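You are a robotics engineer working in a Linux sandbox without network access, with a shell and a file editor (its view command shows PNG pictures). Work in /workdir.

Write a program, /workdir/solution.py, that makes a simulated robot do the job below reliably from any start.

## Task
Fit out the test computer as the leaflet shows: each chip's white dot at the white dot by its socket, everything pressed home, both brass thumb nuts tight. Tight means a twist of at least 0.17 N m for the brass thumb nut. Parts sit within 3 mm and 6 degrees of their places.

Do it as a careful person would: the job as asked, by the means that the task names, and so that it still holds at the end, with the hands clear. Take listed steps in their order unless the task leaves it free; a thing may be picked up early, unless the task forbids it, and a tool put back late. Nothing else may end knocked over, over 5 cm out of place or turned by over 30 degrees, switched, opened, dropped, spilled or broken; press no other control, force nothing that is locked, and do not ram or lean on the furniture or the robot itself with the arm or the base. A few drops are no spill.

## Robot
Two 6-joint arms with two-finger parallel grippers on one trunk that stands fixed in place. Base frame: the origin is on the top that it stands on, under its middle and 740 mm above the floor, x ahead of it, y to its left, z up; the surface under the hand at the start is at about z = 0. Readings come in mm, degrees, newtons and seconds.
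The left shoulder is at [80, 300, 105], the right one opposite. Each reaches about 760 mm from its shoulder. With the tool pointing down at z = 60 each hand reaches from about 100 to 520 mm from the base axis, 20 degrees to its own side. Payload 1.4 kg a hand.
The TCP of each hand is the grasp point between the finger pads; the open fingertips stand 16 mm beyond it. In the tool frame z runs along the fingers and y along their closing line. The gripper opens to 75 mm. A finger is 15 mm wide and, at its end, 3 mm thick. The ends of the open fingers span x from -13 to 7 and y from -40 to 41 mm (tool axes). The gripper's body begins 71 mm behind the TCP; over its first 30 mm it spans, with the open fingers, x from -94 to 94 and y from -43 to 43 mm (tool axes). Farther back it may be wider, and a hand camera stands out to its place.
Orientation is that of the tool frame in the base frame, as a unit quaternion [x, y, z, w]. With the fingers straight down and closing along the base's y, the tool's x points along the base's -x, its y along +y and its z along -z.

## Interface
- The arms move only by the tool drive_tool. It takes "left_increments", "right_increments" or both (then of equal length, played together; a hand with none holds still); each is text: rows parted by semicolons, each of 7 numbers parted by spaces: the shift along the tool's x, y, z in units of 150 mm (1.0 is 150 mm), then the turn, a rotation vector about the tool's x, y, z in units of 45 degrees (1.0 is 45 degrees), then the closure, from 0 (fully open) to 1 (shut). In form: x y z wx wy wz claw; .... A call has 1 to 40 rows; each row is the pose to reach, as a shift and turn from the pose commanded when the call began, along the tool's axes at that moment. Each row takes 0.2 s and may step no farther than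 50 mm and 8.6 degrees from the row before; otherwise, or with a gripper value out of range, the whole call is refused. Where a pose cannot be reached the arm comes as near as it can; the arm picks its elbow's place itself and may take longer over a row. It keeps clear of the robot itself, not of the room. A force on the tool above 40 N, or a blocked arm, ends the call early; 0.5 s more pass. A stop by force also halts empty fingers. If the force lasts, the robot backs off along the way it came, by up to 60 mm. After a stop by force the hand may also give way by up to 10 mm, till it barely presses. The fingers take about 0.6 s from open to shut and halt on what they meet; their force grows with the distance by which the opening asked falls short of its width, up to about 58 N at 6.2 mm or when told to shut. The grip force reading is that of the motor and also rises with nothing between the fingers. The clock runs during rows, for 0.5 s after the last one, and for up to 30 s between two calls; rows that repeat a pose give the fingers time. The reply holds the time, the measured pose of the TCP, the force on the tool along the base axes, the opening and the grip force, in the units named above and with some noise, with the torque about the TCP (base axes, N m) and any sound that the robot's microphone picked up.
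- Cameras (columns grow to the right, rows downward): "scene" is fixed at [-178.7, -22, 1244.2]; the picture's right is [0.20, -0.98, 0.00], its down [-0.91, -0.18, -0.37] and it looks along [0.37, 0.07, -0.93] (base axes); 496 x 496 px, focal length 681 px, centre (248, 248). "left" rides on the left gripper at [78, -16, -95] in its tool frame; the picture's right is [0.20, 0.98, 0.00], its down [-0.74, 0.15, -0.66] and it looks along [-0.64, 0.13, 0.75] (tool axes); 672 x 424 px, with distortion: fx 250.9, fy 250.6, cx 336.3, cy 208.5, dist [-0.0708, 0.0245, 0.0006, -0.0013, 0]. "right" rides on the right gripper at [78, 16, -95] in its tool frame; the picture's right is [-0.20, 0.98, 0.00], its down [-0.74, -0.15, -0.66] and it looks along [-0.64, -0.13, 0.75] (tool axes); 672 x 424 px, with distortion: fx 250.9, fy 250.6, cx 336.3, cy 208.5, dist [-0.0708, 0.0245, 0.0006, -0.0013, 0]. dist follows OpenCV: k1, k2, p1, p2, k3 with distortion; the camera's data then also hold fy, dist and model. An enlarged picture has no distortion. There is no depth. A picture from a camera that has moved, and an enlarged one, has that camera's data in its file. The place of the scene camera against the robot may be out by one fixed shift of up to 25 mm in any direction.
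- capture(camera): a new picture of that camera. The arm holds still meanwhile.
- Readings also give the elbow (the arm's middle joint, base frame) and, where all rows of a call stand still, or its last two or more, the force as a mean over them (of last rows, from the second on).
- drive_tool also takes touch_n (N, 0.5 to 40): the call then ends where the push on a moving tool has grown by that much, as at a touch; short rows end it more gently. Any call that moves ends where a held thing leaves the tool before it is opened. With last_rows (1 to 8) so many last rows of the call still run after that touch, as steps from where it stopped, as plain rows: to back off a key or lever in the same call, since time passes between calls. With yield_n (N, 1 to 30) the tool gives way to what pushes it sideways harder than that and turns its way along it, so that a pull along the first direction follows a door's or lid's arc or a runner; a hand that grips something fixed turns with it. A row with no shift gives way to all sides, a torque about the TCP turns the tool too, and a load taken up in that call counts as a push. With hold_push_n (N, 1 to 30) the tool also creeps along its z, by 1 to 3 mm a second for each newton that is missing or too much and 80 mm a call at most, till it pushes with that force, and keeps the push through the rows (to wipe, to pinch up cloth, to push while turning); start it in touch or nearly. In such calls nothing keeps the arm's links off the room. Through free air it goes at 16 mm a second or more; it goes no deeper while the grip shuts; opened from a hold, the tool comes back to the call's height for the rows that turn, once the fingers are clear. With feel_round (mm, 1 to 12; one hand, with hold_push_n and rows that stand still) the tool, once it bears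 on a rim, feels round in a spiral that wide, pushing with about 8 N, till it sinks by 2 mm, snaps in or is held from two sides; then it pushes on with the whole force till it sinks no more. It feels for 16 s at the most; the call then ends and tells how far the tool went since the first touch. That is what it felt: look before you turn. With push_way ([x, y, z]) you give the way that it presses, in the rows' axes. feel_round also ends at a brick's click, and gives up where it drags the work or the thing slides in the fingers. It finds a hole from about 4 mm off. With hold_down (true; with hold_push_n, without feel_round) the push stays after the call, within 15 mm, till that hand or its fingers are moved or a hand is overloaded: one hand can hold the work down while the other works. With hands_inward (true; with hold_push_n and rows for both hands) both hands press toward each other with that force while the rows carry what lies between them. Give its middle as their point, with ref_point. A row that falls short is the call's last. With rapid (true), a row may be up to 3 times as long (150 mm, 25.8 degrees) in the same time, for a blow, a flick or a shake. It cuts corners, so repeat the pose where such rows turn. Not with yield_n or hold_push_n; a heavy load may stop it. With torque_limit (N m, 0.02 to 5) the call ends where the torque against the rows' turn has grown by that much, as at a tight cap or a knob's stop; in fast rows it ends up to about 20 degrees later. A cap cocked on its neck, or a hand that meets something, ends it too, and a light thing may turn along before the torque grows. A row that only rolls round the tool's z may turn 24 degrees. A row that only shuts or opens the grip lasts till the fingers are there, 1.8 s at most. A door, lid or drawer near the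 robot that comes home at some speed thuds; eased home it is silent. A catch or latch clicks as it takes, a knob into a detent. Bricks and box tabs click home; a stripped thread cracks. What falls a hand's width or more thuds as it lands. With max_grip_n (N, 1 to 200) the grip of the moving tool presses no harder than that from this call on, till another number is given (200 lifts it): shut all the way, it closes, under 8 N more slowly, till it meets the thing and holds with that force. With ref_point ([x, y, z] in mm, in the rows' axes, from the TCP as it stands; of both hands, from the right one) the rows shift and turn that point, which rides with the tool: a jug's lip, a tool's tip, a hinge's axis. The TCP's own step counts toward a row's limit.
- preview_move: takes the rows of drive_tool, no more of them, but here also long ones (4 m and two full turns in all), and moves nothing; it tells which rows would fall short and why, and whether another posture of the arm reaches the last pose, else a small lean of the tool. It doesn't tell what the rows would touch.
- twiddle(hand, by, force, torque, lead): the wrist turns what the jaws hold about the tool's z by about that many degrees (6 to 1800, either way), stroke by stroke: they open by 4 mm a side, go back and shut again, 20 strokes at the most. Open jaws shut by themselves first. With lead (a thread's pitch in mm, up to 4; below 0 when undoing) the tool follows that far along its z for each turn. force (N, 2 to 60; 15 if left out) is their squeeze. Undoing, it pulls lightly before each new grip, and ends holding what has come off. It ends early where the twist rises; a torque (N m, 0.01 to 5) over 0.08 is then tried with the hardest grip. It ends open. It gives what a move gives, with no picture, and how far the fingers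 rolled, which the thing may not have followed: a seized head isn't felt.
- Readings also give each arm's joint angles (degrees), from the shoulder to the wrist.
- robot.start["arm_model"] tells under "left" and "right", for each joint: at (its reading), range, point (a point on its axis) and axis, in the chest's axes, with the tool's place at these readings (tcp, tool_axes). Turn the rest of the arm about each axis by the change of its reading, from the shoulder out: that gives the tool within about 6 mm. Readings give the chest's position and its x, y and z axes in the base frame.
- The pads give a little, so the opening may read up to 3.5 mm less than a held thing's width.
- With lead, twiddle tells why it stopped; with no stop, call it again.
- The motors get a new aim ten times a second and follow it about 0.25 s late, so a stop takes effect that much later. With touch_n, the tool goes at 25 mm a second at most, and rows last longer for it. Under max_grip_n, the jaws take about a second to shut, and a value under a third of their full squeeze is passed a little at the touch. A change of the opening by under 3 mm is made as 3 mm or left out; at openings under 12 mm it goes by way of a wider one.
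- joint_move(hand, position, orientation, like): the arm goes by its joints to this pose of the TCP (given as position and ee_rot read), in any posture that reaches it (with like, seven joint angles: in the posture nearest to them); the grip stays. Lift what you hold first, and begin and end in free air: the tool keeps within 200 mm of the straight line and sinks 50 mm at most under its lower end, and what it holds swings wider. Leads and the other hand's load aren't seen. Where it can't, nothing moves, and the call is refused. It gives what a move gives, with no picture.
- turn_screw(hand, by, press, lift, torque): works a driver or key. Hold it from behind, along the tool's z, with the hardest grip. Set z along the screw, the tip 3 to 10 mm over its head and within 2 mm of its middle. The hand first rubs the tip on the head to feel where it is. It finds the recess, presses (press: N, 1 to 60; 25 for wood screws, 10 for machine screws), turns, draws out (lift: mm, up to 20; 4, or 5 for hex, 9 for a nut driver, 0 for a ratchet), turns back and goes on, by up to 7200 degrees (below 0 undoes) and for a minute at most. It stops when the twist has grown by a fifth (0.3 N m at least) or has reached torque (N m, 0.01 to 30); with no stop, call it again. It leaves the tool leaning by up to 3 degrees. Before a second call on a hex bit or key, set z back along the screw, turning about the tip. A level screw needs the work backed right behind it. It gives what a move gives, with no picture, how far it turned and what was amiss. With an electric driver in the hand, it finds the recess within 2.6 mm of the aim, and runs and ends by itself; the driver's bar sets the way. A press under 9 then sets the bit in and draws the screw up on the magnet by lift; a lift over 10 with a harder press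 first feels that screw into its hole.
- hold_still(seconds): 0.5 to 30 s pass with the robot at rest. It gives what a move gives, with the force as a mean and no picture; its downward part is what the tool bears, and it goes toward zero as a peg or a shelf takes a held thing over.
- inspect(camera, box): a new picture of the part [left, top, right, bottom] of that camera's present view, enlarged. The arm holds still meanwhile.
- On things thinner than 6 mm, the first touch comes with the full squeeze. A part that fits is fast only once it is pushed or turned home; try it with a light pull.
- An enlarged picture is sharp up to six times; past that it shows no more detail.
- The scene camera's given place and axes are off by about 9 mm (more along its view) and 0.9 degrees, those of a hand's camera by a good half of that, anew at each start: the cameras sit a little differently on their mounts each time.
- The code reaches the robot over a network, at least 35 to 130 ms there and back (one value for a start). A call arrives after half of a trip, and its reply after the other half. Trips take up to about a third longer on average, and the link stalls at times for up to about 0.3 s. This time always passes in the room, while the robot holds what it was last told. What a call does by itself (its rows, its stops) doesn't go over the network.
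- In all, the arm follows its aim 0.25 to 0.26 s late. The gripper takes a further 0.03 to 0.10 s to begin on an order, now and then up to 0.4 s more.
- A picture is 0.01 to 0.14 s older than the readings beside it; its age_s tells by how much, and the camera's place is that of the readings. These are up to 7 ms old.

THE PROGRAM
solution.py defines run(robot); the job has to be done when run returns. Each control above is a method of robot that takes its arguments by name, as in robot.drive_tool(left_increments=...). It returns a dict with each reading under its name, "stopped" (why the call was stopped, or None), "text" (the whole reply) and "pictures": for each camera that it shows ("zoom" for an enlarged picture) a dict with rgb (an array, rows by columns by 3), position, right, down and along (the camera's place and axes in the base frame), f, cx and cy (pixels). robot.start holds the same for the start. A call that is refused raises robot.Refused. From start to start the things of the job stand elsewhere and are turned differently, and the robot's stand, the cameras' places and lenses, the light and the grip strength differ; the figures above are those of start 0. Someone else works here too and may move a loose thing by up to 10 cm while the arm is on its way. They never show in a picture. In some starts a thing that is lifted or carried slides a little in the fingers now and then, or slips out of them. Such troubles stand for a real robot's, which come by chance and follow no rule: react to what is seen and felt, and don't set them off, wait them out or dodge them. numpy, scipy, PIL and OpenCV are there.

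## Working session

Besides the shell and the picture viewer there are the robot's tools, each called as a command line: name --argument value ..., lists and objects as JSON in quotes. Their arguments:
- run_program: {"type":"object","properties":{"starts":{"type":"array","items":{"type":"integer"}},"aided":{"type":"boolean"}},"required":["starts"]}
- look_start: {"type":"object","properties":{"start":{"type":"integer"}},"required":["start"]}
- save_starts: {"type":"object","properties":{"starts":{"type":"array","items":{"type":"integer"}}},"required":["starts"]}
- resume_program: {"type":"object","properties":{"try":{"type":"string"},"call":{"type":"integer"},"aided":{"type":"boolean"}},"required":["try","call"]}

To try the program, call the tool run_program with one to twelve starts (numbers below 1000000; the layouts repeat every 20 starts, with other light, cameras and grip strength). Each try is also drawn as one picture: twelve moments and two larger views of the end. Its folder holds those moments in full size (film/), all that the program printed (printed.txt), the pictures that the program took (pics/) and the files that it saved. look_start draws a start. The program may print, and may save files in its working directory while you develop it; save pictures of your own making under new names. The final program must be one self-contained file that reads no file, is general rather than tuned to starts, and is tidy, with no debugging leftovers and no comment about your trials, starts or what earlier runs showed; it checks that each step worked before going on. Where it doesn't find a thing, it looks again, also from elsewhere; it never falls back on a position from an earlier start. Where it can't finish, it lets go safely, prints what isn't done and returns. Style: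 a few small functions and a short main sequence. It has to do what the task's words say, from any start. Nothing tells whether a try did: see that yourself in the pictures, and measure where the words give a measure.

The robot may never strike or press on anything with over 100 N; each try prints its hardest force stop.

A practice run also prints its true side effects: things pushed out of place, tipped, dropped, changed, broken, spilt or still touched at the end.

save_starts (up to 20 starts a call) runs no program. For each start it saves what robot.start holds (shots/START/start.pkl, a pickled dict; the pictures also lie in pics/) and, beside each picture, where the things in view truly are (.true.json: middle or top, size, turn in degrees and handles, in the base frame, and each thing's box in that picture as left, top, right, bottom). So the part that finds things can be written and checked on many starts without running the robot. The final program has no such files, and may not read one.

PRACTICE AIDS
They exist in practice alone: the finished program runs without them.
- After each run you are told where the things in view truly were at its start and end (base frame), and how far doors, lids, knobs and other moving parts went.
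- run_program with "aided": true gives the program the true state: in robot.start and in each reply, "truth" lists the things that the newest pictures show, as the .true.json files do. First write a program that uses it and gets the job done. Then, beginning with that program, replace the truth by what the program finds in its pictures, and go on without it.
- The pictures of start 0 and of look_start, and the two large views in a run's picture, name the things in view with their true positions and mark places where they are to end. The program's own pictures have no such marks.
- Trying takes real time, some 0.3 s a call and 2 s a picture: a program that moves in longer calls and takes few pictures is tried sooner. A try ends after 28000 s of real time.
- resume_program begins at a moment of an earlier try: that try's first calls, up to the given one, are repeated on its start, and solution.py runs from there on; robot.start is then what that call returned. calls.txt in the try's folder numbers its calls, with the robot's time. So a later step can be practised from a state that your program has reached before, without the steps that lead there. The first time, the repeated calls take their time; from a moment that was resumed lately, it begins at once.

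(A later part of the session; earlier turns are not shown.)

```bash
cd /workdir; cat src/e_plan.py src/f_cell.py; cat dev.py old/sol_full.py
```

```text
# ---------------------------------------------------------------- keeping clear

MARGINS = np.array([1, 4, 12, 42])
MAP_CORNER, MAP_SIZE = np.array([-300, -700]), (1100, 1700)
TUCKED = (-20, 85, 70)
PARKED = np.array([0, *TUCKED, 90, 0.0])
TIP_SKIN = {side: skin(finger(side)[:1], 2) for side in (-1, 1)}
FINGER_SKIN = {side: skin(finger(side)[1:], 7) for side in (-1, 1)}
BODY_SKIN = skin(PALM + WRIST, 8)
# The left hand's core and one of its fingers, as the robot itself keeps them off its bases and arms.
CORE_SKIN = skin([box(71, -19, -117, -84, 27, 8, BLACK), box(-46, 0, -90, -74, 82, 63, BLACK)], 20)
JAW_SKIN = skin([box(-42, 8, -67, -51, 83, 15, BLACK), box(-18, 1.5, -27, -8, 32, 3, BLACK)], 20)


class Relief:
    """The height of whatever stands on the table, widened by each of the margins."""

    def __init__(self, things):
        solids = [carry(thing.pose, corners) for thing in things for corners in thing.shape.corners]
        heights = np.zeros(MAP_SIZE, np.float32)
        for corners in sorted(solids, key=lambda corners: corners[:, 2].max()):
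            outline = cv2.convexHull(np.rint(16 * (corners[:, :2] - MAP_CORNER)[:, ::-1]).astype(np.int32))
            cv2.fillConvexPoly(heights, outline, corners[:, 2].max(), shift=4)
        self.maps = np.array([cv2.dilate(heights, np.ones((2 * m - 1,) * 2, np.uint8)) + m - 1 for m in MARGINS])

    def intrusion(self, points, level):
        """How deep the deepest of each set of points lies within the margin of that level."""
        x, y = np.moveaxis(np.clip(np.rint(points[..., :2] - MAP_CORNER).astype(int), 0, np.subtract(MAP_SIZE, 1)), -1, 0)
        return np.maximum(self.maps[level, x, y] - points[..., 2], 0).max(-1)


def distance(points, a, b):
    """From the nearest of each set of points to the line from a to b."""
    share = np.clip(((points - a) * (b - a)).sum(-1) / ((b - a) ** 2).sum(-1), 0, 1)
    return norm(points - a - share[..., None] * (b - a), axis=-1).min(-1)


def placed(tools, points):
    return points @ tools[:, :3, :3].transpose(0, 2, 1) + tools[:, None, :3, 3]


def elbow_room(arm, joints, opening):
    """For each set of true joint angles: by how much the hand stays off the bases and its own upper arm, truly and as read."""
    jaw, both = JAW_SKIN + (0, opening / 2, 0), np.r_[joints, joints - arm.offsets]
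    hand = placed(arm.forward(both), np.r_[CORE_SKIN, jaw, jaw * (1, -1, 1)] * (1, np.sign(arm.foot.imag), 1))
    ground = arm.foot + 22 * np.exp(-1j * np.radians(both[:, :1]))
    shoulder = np.stack([ground.real, ground.imag, np.full(ground.shape, SHOULDER[1])], -1)
    room = [norm(np.maximum(abs(abs(hand) - (58, 300, 0)) - (39, 102, 61), 0), axis=2).min(1) - 7,
            norm(hand - shoulder, axis=2).min(1) - 54, distance(hand, shoulder, arm.links(both)[0][:, None]) - 38]
    return np.reshape(room, (6, -1)).min(0)


def intrusion(arm, joints, relief, opening, load=None, wide=False):
    """For each set of true joint angles: how deep hand, load or arm reach into the relief, or into the room
    that is kept round this arm and round the other one, which is parked. Fingertips and load count five times."""
    tools, (elbow, wrist, centre, motor) = arm.forward(joints), arm.links(joints)
    tips, rest = (np.concatenate([part[side] + (0, side * opening / 2, 0) for side in (-1, 1)]) for part in (TIP_SKIN, FINGER_SKIN))
    fine, hand = placed(tools, tips if load is None else np.r_[tips, load]), placed(tools, np.r_[rest, BODY_SKIN])
    bones = np.stack([*np.linspace(elbow, wrist, 5), centre, motor], 1)
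    depths = [5 * relief.intrusion(fine, np.where(wide, 2, 0)[..., None]), relief.intrusion(hand, np.where(wide, 2, 1)[..., None]),
              relief.intrusion(bones, 3), np.where(wide, 12, 1) - elbow_room(arm, joints, opening)]
    other = np.array([*[(arm.foot.real, arm.foot.imag, z) for z in (0, SHOULDER[1])], *arm.links(PARKED)[:3],
                      *carry(arm.forward(PARKED), [(40, 0, -100), (0, 0, 0)])]) * (1, -1, 1)
    for a, b in zip(other, other[1:]):
        depths += [78 - distance(hand[:, ::12], a, b), 120 - distance(bones, a, b)]
    return np.max(depths, 0)


def lifted(arm, tools, height):
    """Tool poses raised by this height; close to the arm's base they also draw away from it, between the fingers."""
    out, along = (tools[..., :3, 3] - (arm.foot.real, arm.foot.imag, 0)) * (1, 1, 0), np.cross(tools[..., :3, 1], (0, 0, 1))
    radius, moved = norm(out, axis=-1), np.array(tools)
    moved[..., :3, 3] += height * (along * ((along * out).sum(-1) / radius * np.clip((150 - radius) / 40, 0, 1))[..., None] + (0, 0, 1))
    return moved


def above(arm, joints, height):
    """The posture that lifts the tool by this height, as nearly as the joints allow."""
    higher = arm.inverse(lifted(arm, arm.forward(joints), height))
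    if np.isnan(higher).any():
        higher = joints - (0, height / 8, 0, 0, 0, 0)
    return np.clip(higher, arm.limits[:, 0] + arm.offsets + 2, arm.limits[:, 1] + arm.offsets - 2)


def detours(arm, joints):
    """Ways out from a posture, each a list of stops: straight up, then folded back, swung aside or tucked in high."""
    ways = []
    for higher in [joints] + [above(arm, joints, height) for height in (25, 60, 110)]:
        ways += [[higher], [higher, higher - (0, 12, 0, 0, 0, 0)], [higher, np.r_[joints[0], TUCKED, joints[4:]]]]
    aside = [[higher, higher + (swing, 0, 0, 0, 0, 0), np.r_[joints[0] + swing, TUCKED, joints[4:]]] for swing in (-25, 25)]
    return ways + aside + [[higher, np.r_[joints[0], TUCKED, 90, 0]]]


def route(arm, goal, relief, load=None):
    """Stops, as true joint angles, on a clear way to the goal."""
    start = arm.joints + arm.offsets
    ends = arm.forward(np.array([start, goal]))[:, :3, 3]

    @functools.cache
    def fault(a, b):
        joints = np.linspace(a, b, int(abs(np.subtract(b, a) * (1, 1, 1, 0.6, 0.5, 0.4)).max() / 1.5) + 2)
        away = norm(arm.forward(joints)[:, None, :3, 3] - ends, axis=2).min(1)
        return np.minimum(intrusion(arm, joints, relief, max(arm.width, arm.opening), load, away > 45), 4)[away > 6].sum()

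    ways = [[start, *out, *back[::-1], goal] for out in detours(arm, start) for back in detours(arm, goal)]
    least, best = 8 + 8 * min(intrusion(arm, start[None], relief, arm.width, load, True)[0], 4), None
    for way in sorted(ways, key=lambda way: abs(np.diff(way, axis=0))[:, :4].max(1).sum()):
        legs = [(tuple(a), tuple(b)) for a, b in zip(way, way[1:]) if abs(b - a).max() > 1e-6]
        if all(total < least for total in itertools.accumulate(fault(*leg) for leg in legs)):
            least, best = sum(fault(*leg) for leg in legs), [np.array(b) for _, b in legs]
            if least == 0:
                break
    if best is None:
        raise Trouble("there is no clear way")
    return best or [goal]


def viewpoints(arm, target, distances, relief):
    """True joint angles from which the camera sees the target above the fingers, and how steeply it then looks."""
    sight = arm.mount[:3, :3] @ (0, -0.25, 1)
    sight /= norm(sight)
    tools, steepness = [], []
    for bearing, dip, bank, distance in itertools.product(range(0, 360, 20), (40, 55, 70, 85), (-20, 0, 20), distances):
        tool = flat(0, 0, 0, bearing) @ pose(turn=(bank, 0, 0)) @ pose(turn=(0, 180 + dip - 63, 0))
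        tool[:3, 3] = target - tool[:3, :3] @ (arm.mount[:3, 3] + distance * sight)
        tools.append(tool)
        steepness.append(-tool[2, :3] @ sight)
    joints = arm.inverse(np.array(tools))
    rows = np.flatnonzero(arm.slack(joints) > 4)
    rows = rows[intrusion(arm, joints[rows], relief, OPENING, wide=True) == 0] if len(rows) else rows
    return joints[rows], np.array(steepness)[rows]


# ---------------------------------------------------------------- the cell

def corners_of(thing, margin=0.0):
    low, high = thing.shape.bounds[:, 0].min(0) - margin, thing.shape.bounds[:, 1].max(0) + margin
    return carry(thing.pose, list(itertools.product(*zip(low, high))))


def within(part, thing, margin):
    """Which points of the part lie in the box round the thing, widened by this margin."""
    points, bounds = carry(inv(thing.pose) @ part.pose, part.kind.skin), thing.shape.bounds
    return np.all((points > bounds[:, 0].min(0) - margin) & (points < bounds[:, 1].max(0) + margin), axis=1)


def table_tint(picture, board):
    """The colour cast of a picture, from the table round the board."""
    around = [(u, v, 0) for u in range(-380, 381, 20) for v in range(-300, 191, 20) if abs(u) > 135 or abs(v) > 115]
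    pixels = picture.pixels(carry(board, around))
    colours = picture.sample(pixels[None])[0][picture.holds(pixels)]
    like = likeness(colours, TABLE)
    tint = np.median(np.exp(colours[like >= np.median(like)]) - DARK, axis=0) / TABLE[:3]
    return tint / tint.mean()


def find_board(picture, others, middle, span, doubt):
    """The board's pose as this picture has it, and the score of that."""
    best = 0.0, None
    for _, place in itertools.islice(spot(picture, BOARD, flat(*middle, 0, -90), span, 4, 30), 3):
        found = fit(picture, [Thing(BOARD, place)], others, doubt, tries=10, enough=0.65)
        best = max(best, (found.score, found.motion @ place), key=lambda pair: pair[0])
        if best[0] > 0.6:
            break
    return best


class Cell:
    """The two arms and all that is known of the things on the table."""

    def __init__(self, robot):
        self.robot, self.arms = robot, [Arm(robot, side) for side in ("left", "right")]
        self.board, self.holders, self.parts, self.sightings = Thing(BOARD, None), [], [], []
        self.searched, self.active, self.setbacks, self.chance = set(), self.arms[0], 0, np.random.default_rng(0)
        self.scene, self.bound_for = Picture(robot.start["pictures"]["scene"]), None

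    def things(self, *without):
        return [thing for thing in [self.board, *self.holders, *self.parts] if thing.pose is not None and thing not in without]

    def relief(self, *without):
        """What the arms have to keep clear of, with room for tray and rack as long as they have not been found."""
        fixed = [Thing(ROOM, self.board.pose), Thing(STANDS, np.eye(4))] + [Thing(CLUTTER, self.board.pose)] * (len(self.holders) < 2)
        return Relief(self.things(self.active.held, *without) + fixed)

    def shift(self, thing, motion):
        """Moves a thing on the table, with the parts that are in it, by the level share of this motion."""
        moved = motion @ thing.pose
        motion = flat(*moved[:2, 3], thing.pose[2, 3], heading(motion[:, 0])) @ pose(-thing.pose[:3, 3])
        for part in self.contents(thing):
            part.pose, part.seen_from = motion @ part.pose, None if part.seen_from is None else carry(motion, part.seen_from)
        thing.pose = motion @ thing.pose
        return motion

    def contents(self, thing):
        """The parts that stand in a thing, or lie on or against it."""
        return [part for part in self.parts if part.holder is thing or (
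            part.holder is None and part is not thing and part.in_hand is None and within(part, thing, 4).any())]

    def travel(self, arm, joints):
        load = None if arm.held is None else carry(arm.held.in_hand, arm.held.kind.skin)
        stops = route(arm, reachable(joints), self.relief(), load)
        arm.drift = np.eye(4)
        if not arm.drive(arm.sweep([stop - arm.offsets for stop in stops])):
            raise Trouble("the arm was stopped on its way")

    def try_travel(self, arm, joints):
        with contextlib.suppress(Trouble):
            self.travel(arm, joints)
            return True
        return False

    def look_elsewhere(self, arm, point, distances=(200, 260)):
        """Takes the camera to some other place nearby from which it sees this point."""
        joints, steepness = viewpoints(arm, point, distances, self.relief())
        order = np.argsort(norm(joints - arm.joints, axis=1) / 100 - steepness + self.chance.random(len(joints)))
        any(self.try_travel(arm, joints[k]) for k in order[:3])

    def take_up(self, arm):
        """Gets the other arm out of this one's way."""
        self.park(self.arms[arm is self.arms[0]])
        self.active = arm

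    def park(self, arm):
        if abs(arm.joints + arm.offsets - PARKED).max() > 6:
            self.travel(arm, PARKED)

    def calibrate(self, arm):
        """Looks at the board and the fingers in many postures, and solves for joint offsets and camera mount."""
        self.take_up(arm)
        targets = carry(self.board.pose, [(u, v, PCB) for u, v in ((0, 0), (-60, -30), (60, -30), (40, 40))])
        relief = self.relief()
        views = [viewpoints(arm, target, (190, 250, 330), relief)[0] for target in targets]
        choices, taken, seen = np.concatenate(views), [], 0
        cameras = arm.forward(choices) @ arm.mount
        merit = cameras[:, 2, 3] - 2 * norm(np.cross(cameras[:, :3, 3] - targets[0], cameras[:, :3, :3] @ (0, -0.3, 0.95)), axis=1)
        for _ in range(20):
            taken.append(choices[merit.argmax()])
            merit = norm((choices[:, None] - taken) * (1.5, 1, 1, 1, 1.5, 0.5), axis=2).min(1)
            if not self.try_travel(arm, taken[-1]):
                continue
            if seen < 4:
                arm.grip((OPENING, 45, 20, 60)[seen])
            if self.sight_board(arm, seen):
                seen += 1
                if seen <= 4:
                    self.sight_fingers(arm)
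            if seen >= 9:
                arm.calibrated = True
                return
        raise Trouble(f"the {arm.side} camera does not find the board")

    def sight_board(self, arm, seen):
        picture = arm.look(corners_of(self.board, 10 if seen else 150))
        others = arm.hand(picture) + self.things(self.board)
        if seen:
            doubt = (8, 8, 8, 2, 2, 2) if seen < 4 else (3, 3, 3, 0.8, 0.8, 0.8)
            place = self.board.pose
        else:
            doubt, (_, place) = (3, 3, 3, 1, 1, 1), find_board(picture, others, self.board.pose[:2, 3], 220, (8, 8, 8, 2.5, 2.5, 4))
            if place is None:
                return False
        found = fit(picture, [Thing(BOARD, place)], others, doubt, picture.pose, tries=12, enough=0.65)
        if found.score < 0.5 or found.count < 80:
            return False
        if not seen:
            arm.tint = table_tint(picture, found.motion @ place)
        self.add_sighting(arm, picture, found, place, (0.7, 0.7, 0.7, 0.2, 0.2, 0.2))
        return True

    def sight_fingers(self, arm):
        picture = arm.look(carry(arm.tool, list(itertools.product((7,), (-50, 50), (20, -35)))))
        *fingers, palm = arm.hand(picture)
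        found = fit(picture, fingers, [palm] + self.things(), (4, 4, 4, 0.4, 0.4, 0.4), picture.pose, tries=10)
        if found.score > 0.55:
            self.add_sighting(arm, picture, found, palm.pose, (0.1, 0.1, 0.3, 0.02, 0.02, 0.1), False)

    def add_sighting(self, arm, picture, found, place, noise, of_board=True):
        spread = inv(found.weight + 1e-3 * np.eye(6)) + np.diag(np.square(noise))
        seen = inv(picture.pose) @ found.motion @ place
        self.sightings.append((arm, arm.joints, picture.given, inv(seen), np.linalg.cholesky(inv(spread)).T, of_board))
        self.solve()

    def solve(self):
        """The joint offsets, camera mounts and board pose that suit all sightings best."""
        def misses(values):
            rows = [values[:24] / np.tile([2] * 6 + [4] * 3 + [0.5] * 3, 2)]
            for arm, own in zip(self.arms, values[:24].reshape(2, 12)):
                arm.offsets, arm.camera_error = own[:6], pose(own[6:9], own[9:])
            self.board.pose = flat(*values[24:26], 0, values[26])
            for arm, joints, given, seen, weight, of_board in self.sightings:
                read, true = arm.forward(np.array([joints, joints + arm.offsets]))
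                expected = inv(true @ inv(read) @ given @ arm.camera_error) @ self.board.pose if of_board else inv(arm.mount)
                rows.append(weight @ gap(np.eye(4), expected @ seen))
            return np.concatenate(rows)

        now = [np.r_[arm.offsets, gap(np.eye(4), arm.camera_error)] for arm in self.arms]
        start = np.r_[now[0], now[1], self.board.pose[:2, 3], heading(self.board.pose[:, 0])]
        misses(least_squares(misses, start, loss="soft_l1", f_scale=2, ftol=1e-4, max_nfev=12).x)
"""development harness: wraps the robot, logs every fit"""
import core, io, traceback
from core import *
G=core.__dict__
def shape_names():
    return _shape_names()
@functools.cache
def _shape_names():
    N={}
    for k,v in G.items():
        if isinstance(v,(Shape,G.get('Kind',Shape))): N[id(v)]=(k,)
        if hasattr(v,'shape') and isinstance(v.shape,Shape): N[id(v.shape)]=(k,'shape')
        if k in('FINGERS','CARDS','COVER'):
            for kk,vv in (enumerate(v.values()) if k=='COVER' else v.items() if isinstance(v,dict) else enumerate(v)):
                N[id(vv)]=(k,'[]',kk)
                if hasattr(vv,'shape'): N[id(vv.shape)]=(k,'[]s',kk)
    return N
class Pk(pickle.Pickler):
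    def __init__(s,f): super().__init__(f); s.N=shape_names()
    def persistent_id(s,o):
        if isinstance(o,Robot): return ('robot',)
        if type(o).__name__=='Picture' and not getattr(o,'_raw',0): return ('pic',getattr(o,'call',0),getattr(o,'cam','left'),o.pose,o.given,getattr(o,'tint',1.0))
        return s.N.get(id(o))
class Un(pickle.Unpickler):
    def __init__(s,f,run,robot=None): super().__init__(f); s.run=run; s.robot=robot; s.cache={}
    def persistent_load(s,p):
        if p[0]=='robot': return s.robot
        if p[0]=='pic': return LazyPic(s.run,*p[1:]) if s.robot is None else LazyPic(s.run,*p[1:]).get()
        v=G[p[0]]
        if p[0]=='COVER': v=list(v.values())
        return v if len(p)==1 else v.shape if p[1]=='shape' else v[p[2]] if p[1]=='[]' else v[p[2]].shape
@functools.cache
def pic_index(run): return [(f[:-5]+'.png',json.load(open(f))) for f in sorted(glob.glob(f'{run}/pics/*_*.json')) if 'true' not in f]
def pic_file(run,cam,given,call):
    if not call:
        f=f'{run}/pics/000_{cam}.png'
        return f if os.path.exists(f) else sorted(glob.glob(f"/workdir/runs/*_start{run.split('_start')[1]}/pics/000_{cam}.png"))[0]
    L=[(f,d) for f,d in pic_index(run) if f.endswith(cam+'.png') and abs(np.array(d['position'])-given[:3,3]).max()<.01 and abs(np.array(d['along'])-given[:3,2]).max()<2e-4]
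    if isinstance(call,tuple): L=[(f,d) for f,d in L if (d['f'],d['cx'],d['cy'],d.get('age_s'))==call[1:]]
    if not L:
        for other in sorted(glob.glob(f"/workdir/runs/*_start{run.split('_start')[1]}"))[::-1]:
            if os.path.basename(other)<os.path.basename(run): return pic_file(other,cam,given,call)
    return L[0][0]
class LazyPic:
    def __init__(s,*a): s.a=a; s.call=a[1]
    def get(s):
        run,call,cam,P,given,tint=s.a; f=pic_file(run,cam,given,call)
        d=json.load(open(f[:-4]+'.json')); d['rgb']=cv2.imread(f)[...,::-1].copy(); p=Picture(d,tint); p.pose,p.given=P,given; p.call,p.cam,p.tint=call,cam,tint; return p
def dump(o,f):
    with open(f,'wb') as h: Pk(h).dump(o)
def undump(run,f,robot=None): return Un(open(f'{run}/{f}','rb'),run,robot).load()
class Robot:
    def __init__(s,r): s.r=r; s.start=r.start; s.Refused=r.Refused; s.n=0; s.p=0; s.t=0; s.real=0; s.truth=r.start.get('truth')
    def __getattr__(s,name):
        def call(**kw):
            t=time.time(); s.n+=1; s.p+=1+(name=='inspect'); o=getattr(s.r,name)(**kw); s.real+=time.time()-t; s.t=o.get('t',s.t); s.last=o
            for c,p in o.get('pictures',{}).items(): p['call'],p['cam']=(s.n,p['f'],p['cx'],p['cy'],p.get('age_s')),c
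            if o.get('truth'): s.truth=o['truth']
            if o.get('stopped') or 'out of reach' in o.get('text','') or (name in ('twiddle',) or 'feel_round' in kw) or 'ound' in o.get('text',''):
                log('  REPLY',name,{k:v for k,v in kw.items() if 'incr' not in k},'|',o.get('stopped'),'|',' / '.join(l for l in o['text'].split('\n') if not any(l.strip().startswith(w) for w in SKIP))[:420])
            return o
        return call
SKIP=('t:','left_','right_','chest','stopped')
ROBOT=[None]; FITS=[]
def log(*a): R=ROBOT[0]; out('%4d %6.0f'%(R.n,R.t) if R else '',*a)
G['log']=log
_init=Picture.__init__
def init(s,data,tint=1.0):
    _init(s,data,tint); s.call=data.get('call',0); s.cam=data.get('cam','scene' if data['rgb'].shape[1]==496 else 'left'); s.tint=tint
Picture.__init__=init
_fit=fit
def name_of(t): return getattr(getattr(t,'kind',None),'name',None) or (shape_names().get(id(t.shape)) or ('?',))[0]
def fit(picture,things,others,doubt,frame=None,tries=1,enough=0.75):
    t=time.time(); f=_fit(picture,things,others,doubt,frame,tries,enough)
    if ROBOT[0] and not (sys._getframe(1).f_code.co_name=='find_stock' and f.score<0.5):
        cp=lambda L:[Thing(x.shape,x.pose.copy()) for x in L]
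        FITS.append(dict(pic=picture,things=cp(things),others=cp(others),doubt=doubt,frame=frame,tries=tries,enough=enough,motion=f.motion,score=f.score,count=f.count,name=name_of(things[0]),by=sys._getframe(1).f_code.co_name))
        log('   fit#%d'%(len(FITS)-1),FITS[-1]['by'],FITS[-1]['name'],'%.2f n=%d'%(f.score,f.count),gap(things[0].pose,f.motion@things[0].pose).round(1),'%.1fs'%(time.time()-t))
        FITS[-1]['pic']=light(picture)
    return f
def light(p):
    q=Picture.__new__(Picture); q.__dict__={k:v for k,v in p.__dict__.items() if k not in('log','rgb')}; return q
G['fit']=fit
CELL=[None]; _cinit=Cell.__init__
def cinit(s,*a): _cinit(s,*a); CELL[0]=s
Cell.__init__=cinit
_route=route
def route(arm,goal,relief,load=None):
    try: return _route(arm,goal,relief,load)
    except Trouble: log('NO ROUTE',arm.side,arm.joints+arm.offsets,goal); raise
G['route']=route
DRIVES=[]; _drive=Arm.drive
def drive(s,path,**kw):
    ok=_drive(s,path,**kw); DRIVES.append(dict(n=ROBOT[0].n,side=s.side,told=s.inverse(s.told),joints=s.joints,force=s.force,torque=np.array(s.reply[s.side+'_wrist_torque']),kw=kw,ok=ok,offsets=s.offsets.copy())); held_truth(s); return ok
Arm.drive=drive
LASTH=[None]
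def held_truth(a):
    p=a.held
    if not p or not ROBOT[0].truth: LASTH[0]=None; return
    P=a.forward(a.joints+a.offsets); c=carry(P@p.in_hand,(p.kind.shape.bounds[:,0].min(0)+p.kind.shape.bounds[:,1].max(0))/2)
    T=[t for t in ROBOT[0].truth if p.kind.name.split()[0].lower() in t['name'] and norm(t['centre']-c)<40 and 'holder' not in t['name'] and 'rack' not in t['name']]
    if T:
        t=min(T,key=lambda t:norm(t['centre']-c)); log('      held',(t['centre']-c).round(0),'tilt',t['tilt'],'est %.0f'%np.degrees(np.arccos((P@p.in_hand)[2,2])),'w',a.width,'F',a.force)
def truth(name):
    return [(t['centre'],t['foot_top_z'],t['yaw'],t['tilt']) for t in (ROBOT[0].truth or []) if name in t['name']]
G['truth']=truth
def checkpoint(): dump(CELL[0],'cell_%d.pkl'%ROBOT[0].n); log('CHECKPOINT')
def resume(robot,run,n):
    run='/workdir/runs/'+run; robot.n=n; cell=CELL[0]=undump(run,'cell_%d.pkl'%n,robot)
    cell.searched=getattr(cell,'searched',set()); cell.bound_for=None; cell.setbacks=0; cell.chance=np.random.default_rng(0)
    for a in cell.arms: a.read(robot.start); a.drift=getattr(a,'drift',np.eye(4))
    return cell
def side_view(cell,arm,name):
    other=cell.arms[arm is cell.arms[0]]; part=arm.held
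    T=flat(270,-110 if arm.side=='right' else 110,135)@pose(turn=(0,170,0)); cell.travel(arm,arm.inverse(T)); part.pose=arm.tool@part.in_hand
    target=carry(part.pose,(0,0,part.kind.height/3)); J,st=viewpoints(other,target,(260,),Relief(cell.things(part)+[Thing(ROOM,cell.board.pose)])); C=other.forward(J)@other.mount
    k=np.argmax(abs((C[:,:3,3]-target)@part.pose[:3,1])/norm(C[:,:3,3]-target,axis=1)-norm(C[:,:3,3]-target,axis=1)/1000)
    home=other.inverse(other.told); other.drive(other.sweep([J[k]-other.offsets])); p=other.look(corners_of(part,20)); dump((light(p),part,arm.fingers(arm.tool)),name+'.pkl'); other.drive(other.sweep([home]))
def harness(robot,body):
    R=ROBOT[0]=Robot(robot); t=time.time(); c=time.process_time()
    try: body(R)
    except Exception: s=traceback.format_exc(); log(s); print(s[-700:])
    finally:
        dump(FITS,'fits.pkl'); dump(DRIVES,'drives.pkl'); dump(CELL[0],'cell.pkl'); print('calls',R.n,'robot s %.0f real %.0f (in calls %.0f) cpu %.0f'%(R.t,time.time()-t,R.real,time.process_time()-c))
def show(run,idx,cols=3,size=(560,354),crop=False,f='/workdir/v/a.png',refit=False):
    F=undump(run,'fits.pkl'); ims=[]
    for i in idx:
        d=F[i]; p=d['pic'].get(); m,s=d['motion'],d['score']
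        if refit: r=_fit(p,d['things'],d['others'],d['doubt'],d['frame'],d['tries'],d['enough']); m,s=r.motion,r.score
        ims.append(label(overlay(p,[Thing(t.shape,m@t.pose) for t in d['things']],d['others'],2 if size[0]>680 or crop else 1,crop),f"#{i} c{p.call[0] if p.call else 0} {d['name']} {s:.2f}"))
    sheet(ims,cols,f,size)
def true_pose(t):
    c=np.array(t['centre']); return flat(c[0],c[1],t['foot_top_z'][0],t['yaw'])
KINDS={'processor chip':PROCESSOR,'video chip':VIDEO,'test rom chip':ROM,'clock chip':CLOCK,'heat sink':SINK,'blade fuse':FUSE,'memory module':MEMORY,'red plug-in card':CARDS[0],'yellow plug-in card':CARDS[1],'blue plug-in card':CARDS[2],'card clamp bar':BAR,'brass thumb nut':NUT}
def setup6(robot,arms=('left',)):
    cell=Cell(robot); cell.board.pose=find_board(cell.scene,[],(300,100),450,(10,10,.3,.1,.1,4))[1]
    for arm in cell.arms:
        if arm.side in arms:
            cell.calibrate(arm)
            if len(arms)>1: park(cell,arm)
    C=cell.board.pose@inv(flat(315,30,0,-90))@flat(0,2)
    return parts6(cell)
def parts6(cell):
    C=cell.board.pose@inv(flat(315,30,0,-90))@flat(0,2)
    tray,rack=cell.holders=[Thing(TRAY,C@flat(248,262,0,-93)@flat(6.5,23.7)),Thing(RACK,C@flat(240,-208,0,-89)@flat(2.5,0))]
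    L=[(PROCESSOR,flat(203,226,11.5,-93)),(VIDEO,flat(295,262,11.5,87)),(ROM,flat(251,290,11.5,-93)),(ROM,flat(207,300,11.5,87)),(CLOCK,flat(248,222,11.5,-93)),(SINK,flat(459,330,0,49)),(BAR,flat(451,63,0,92)),(NUT,flat(456,-52)),(NUT,flat(434,-195))]
    L+=[(LYING_FUSE,flat(x,y,0,a+90)@flat(-8.3,0)) for x,y,a in ((151,112,65),(147,27,143))]
    cell.parts=[Part(k,C@T,tray if i<5 else None) for i,(k,T) in enumerate(L)]
    cell.parts+=[Part(MEMORY,rack.pose@pose((0,-95+28*k,7.5),(2,0,0)),rack) for k in range(4)]+[Part(CARDS[c],rack.pose@pose((0,25+34*k,7.5),(1.5,0,0)),rack) for k,c in enumerate((0,2,1))]
    return cell
def park(cell,arm): cell.travel(arm,np.array([0,-20,85,70,90,0.]))
def show2(items,cols=4,size=(500,316),crop=True):
    ims=[]
    for run,i in items:
        run=glob.glob(f'/workdir/runs/{run}')[0]; d=fits_of(run)[i]; p=d['pic'].get()
        im=overlay(p,[Thing(t.shape,d['motion']@t.pose) for t in d['things']],d['others'],2 if crop else 1,crop)
        k=min(size[0]/im.shape[1],size[1]/im.shape[0]); ims.append(label(cv2.resize(im,None,fx=k,fy=k,interpolation=cv2.INTER_AREA if k<1 else cv2.INTER_CUBIC),f"{run.split('start')[1]}#{i} {d['name']} {d['score']:.2f}"))
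    sheet(ims,cols)
@functools.cache
def fits_of(run): return undump(run,'fits.pkl')
import sys; sys.path.insert(0,'/workdir')
from dev import *
RESUME=None
def body(robot):
    if RESUME: cell=resume(robot,*RESUME)
    else: cell=Cell(robot); set_up(cell); checkpoint()
    done=sum(p.holder is cell.board for p in cell.parts)
    try:
        for k,(kind,place) in list(enumerate(SEATS))[done:]:
            log('STEP',k,kind.name); do_step(cell,kind,place); checkpoint(); done=k+1
    except Trouble as e: print('stopped',e); log('STOPPED',e)
    finally: print('steps done',done)
    stand_back(cell)
def run(robot): harness(robot,body)
```

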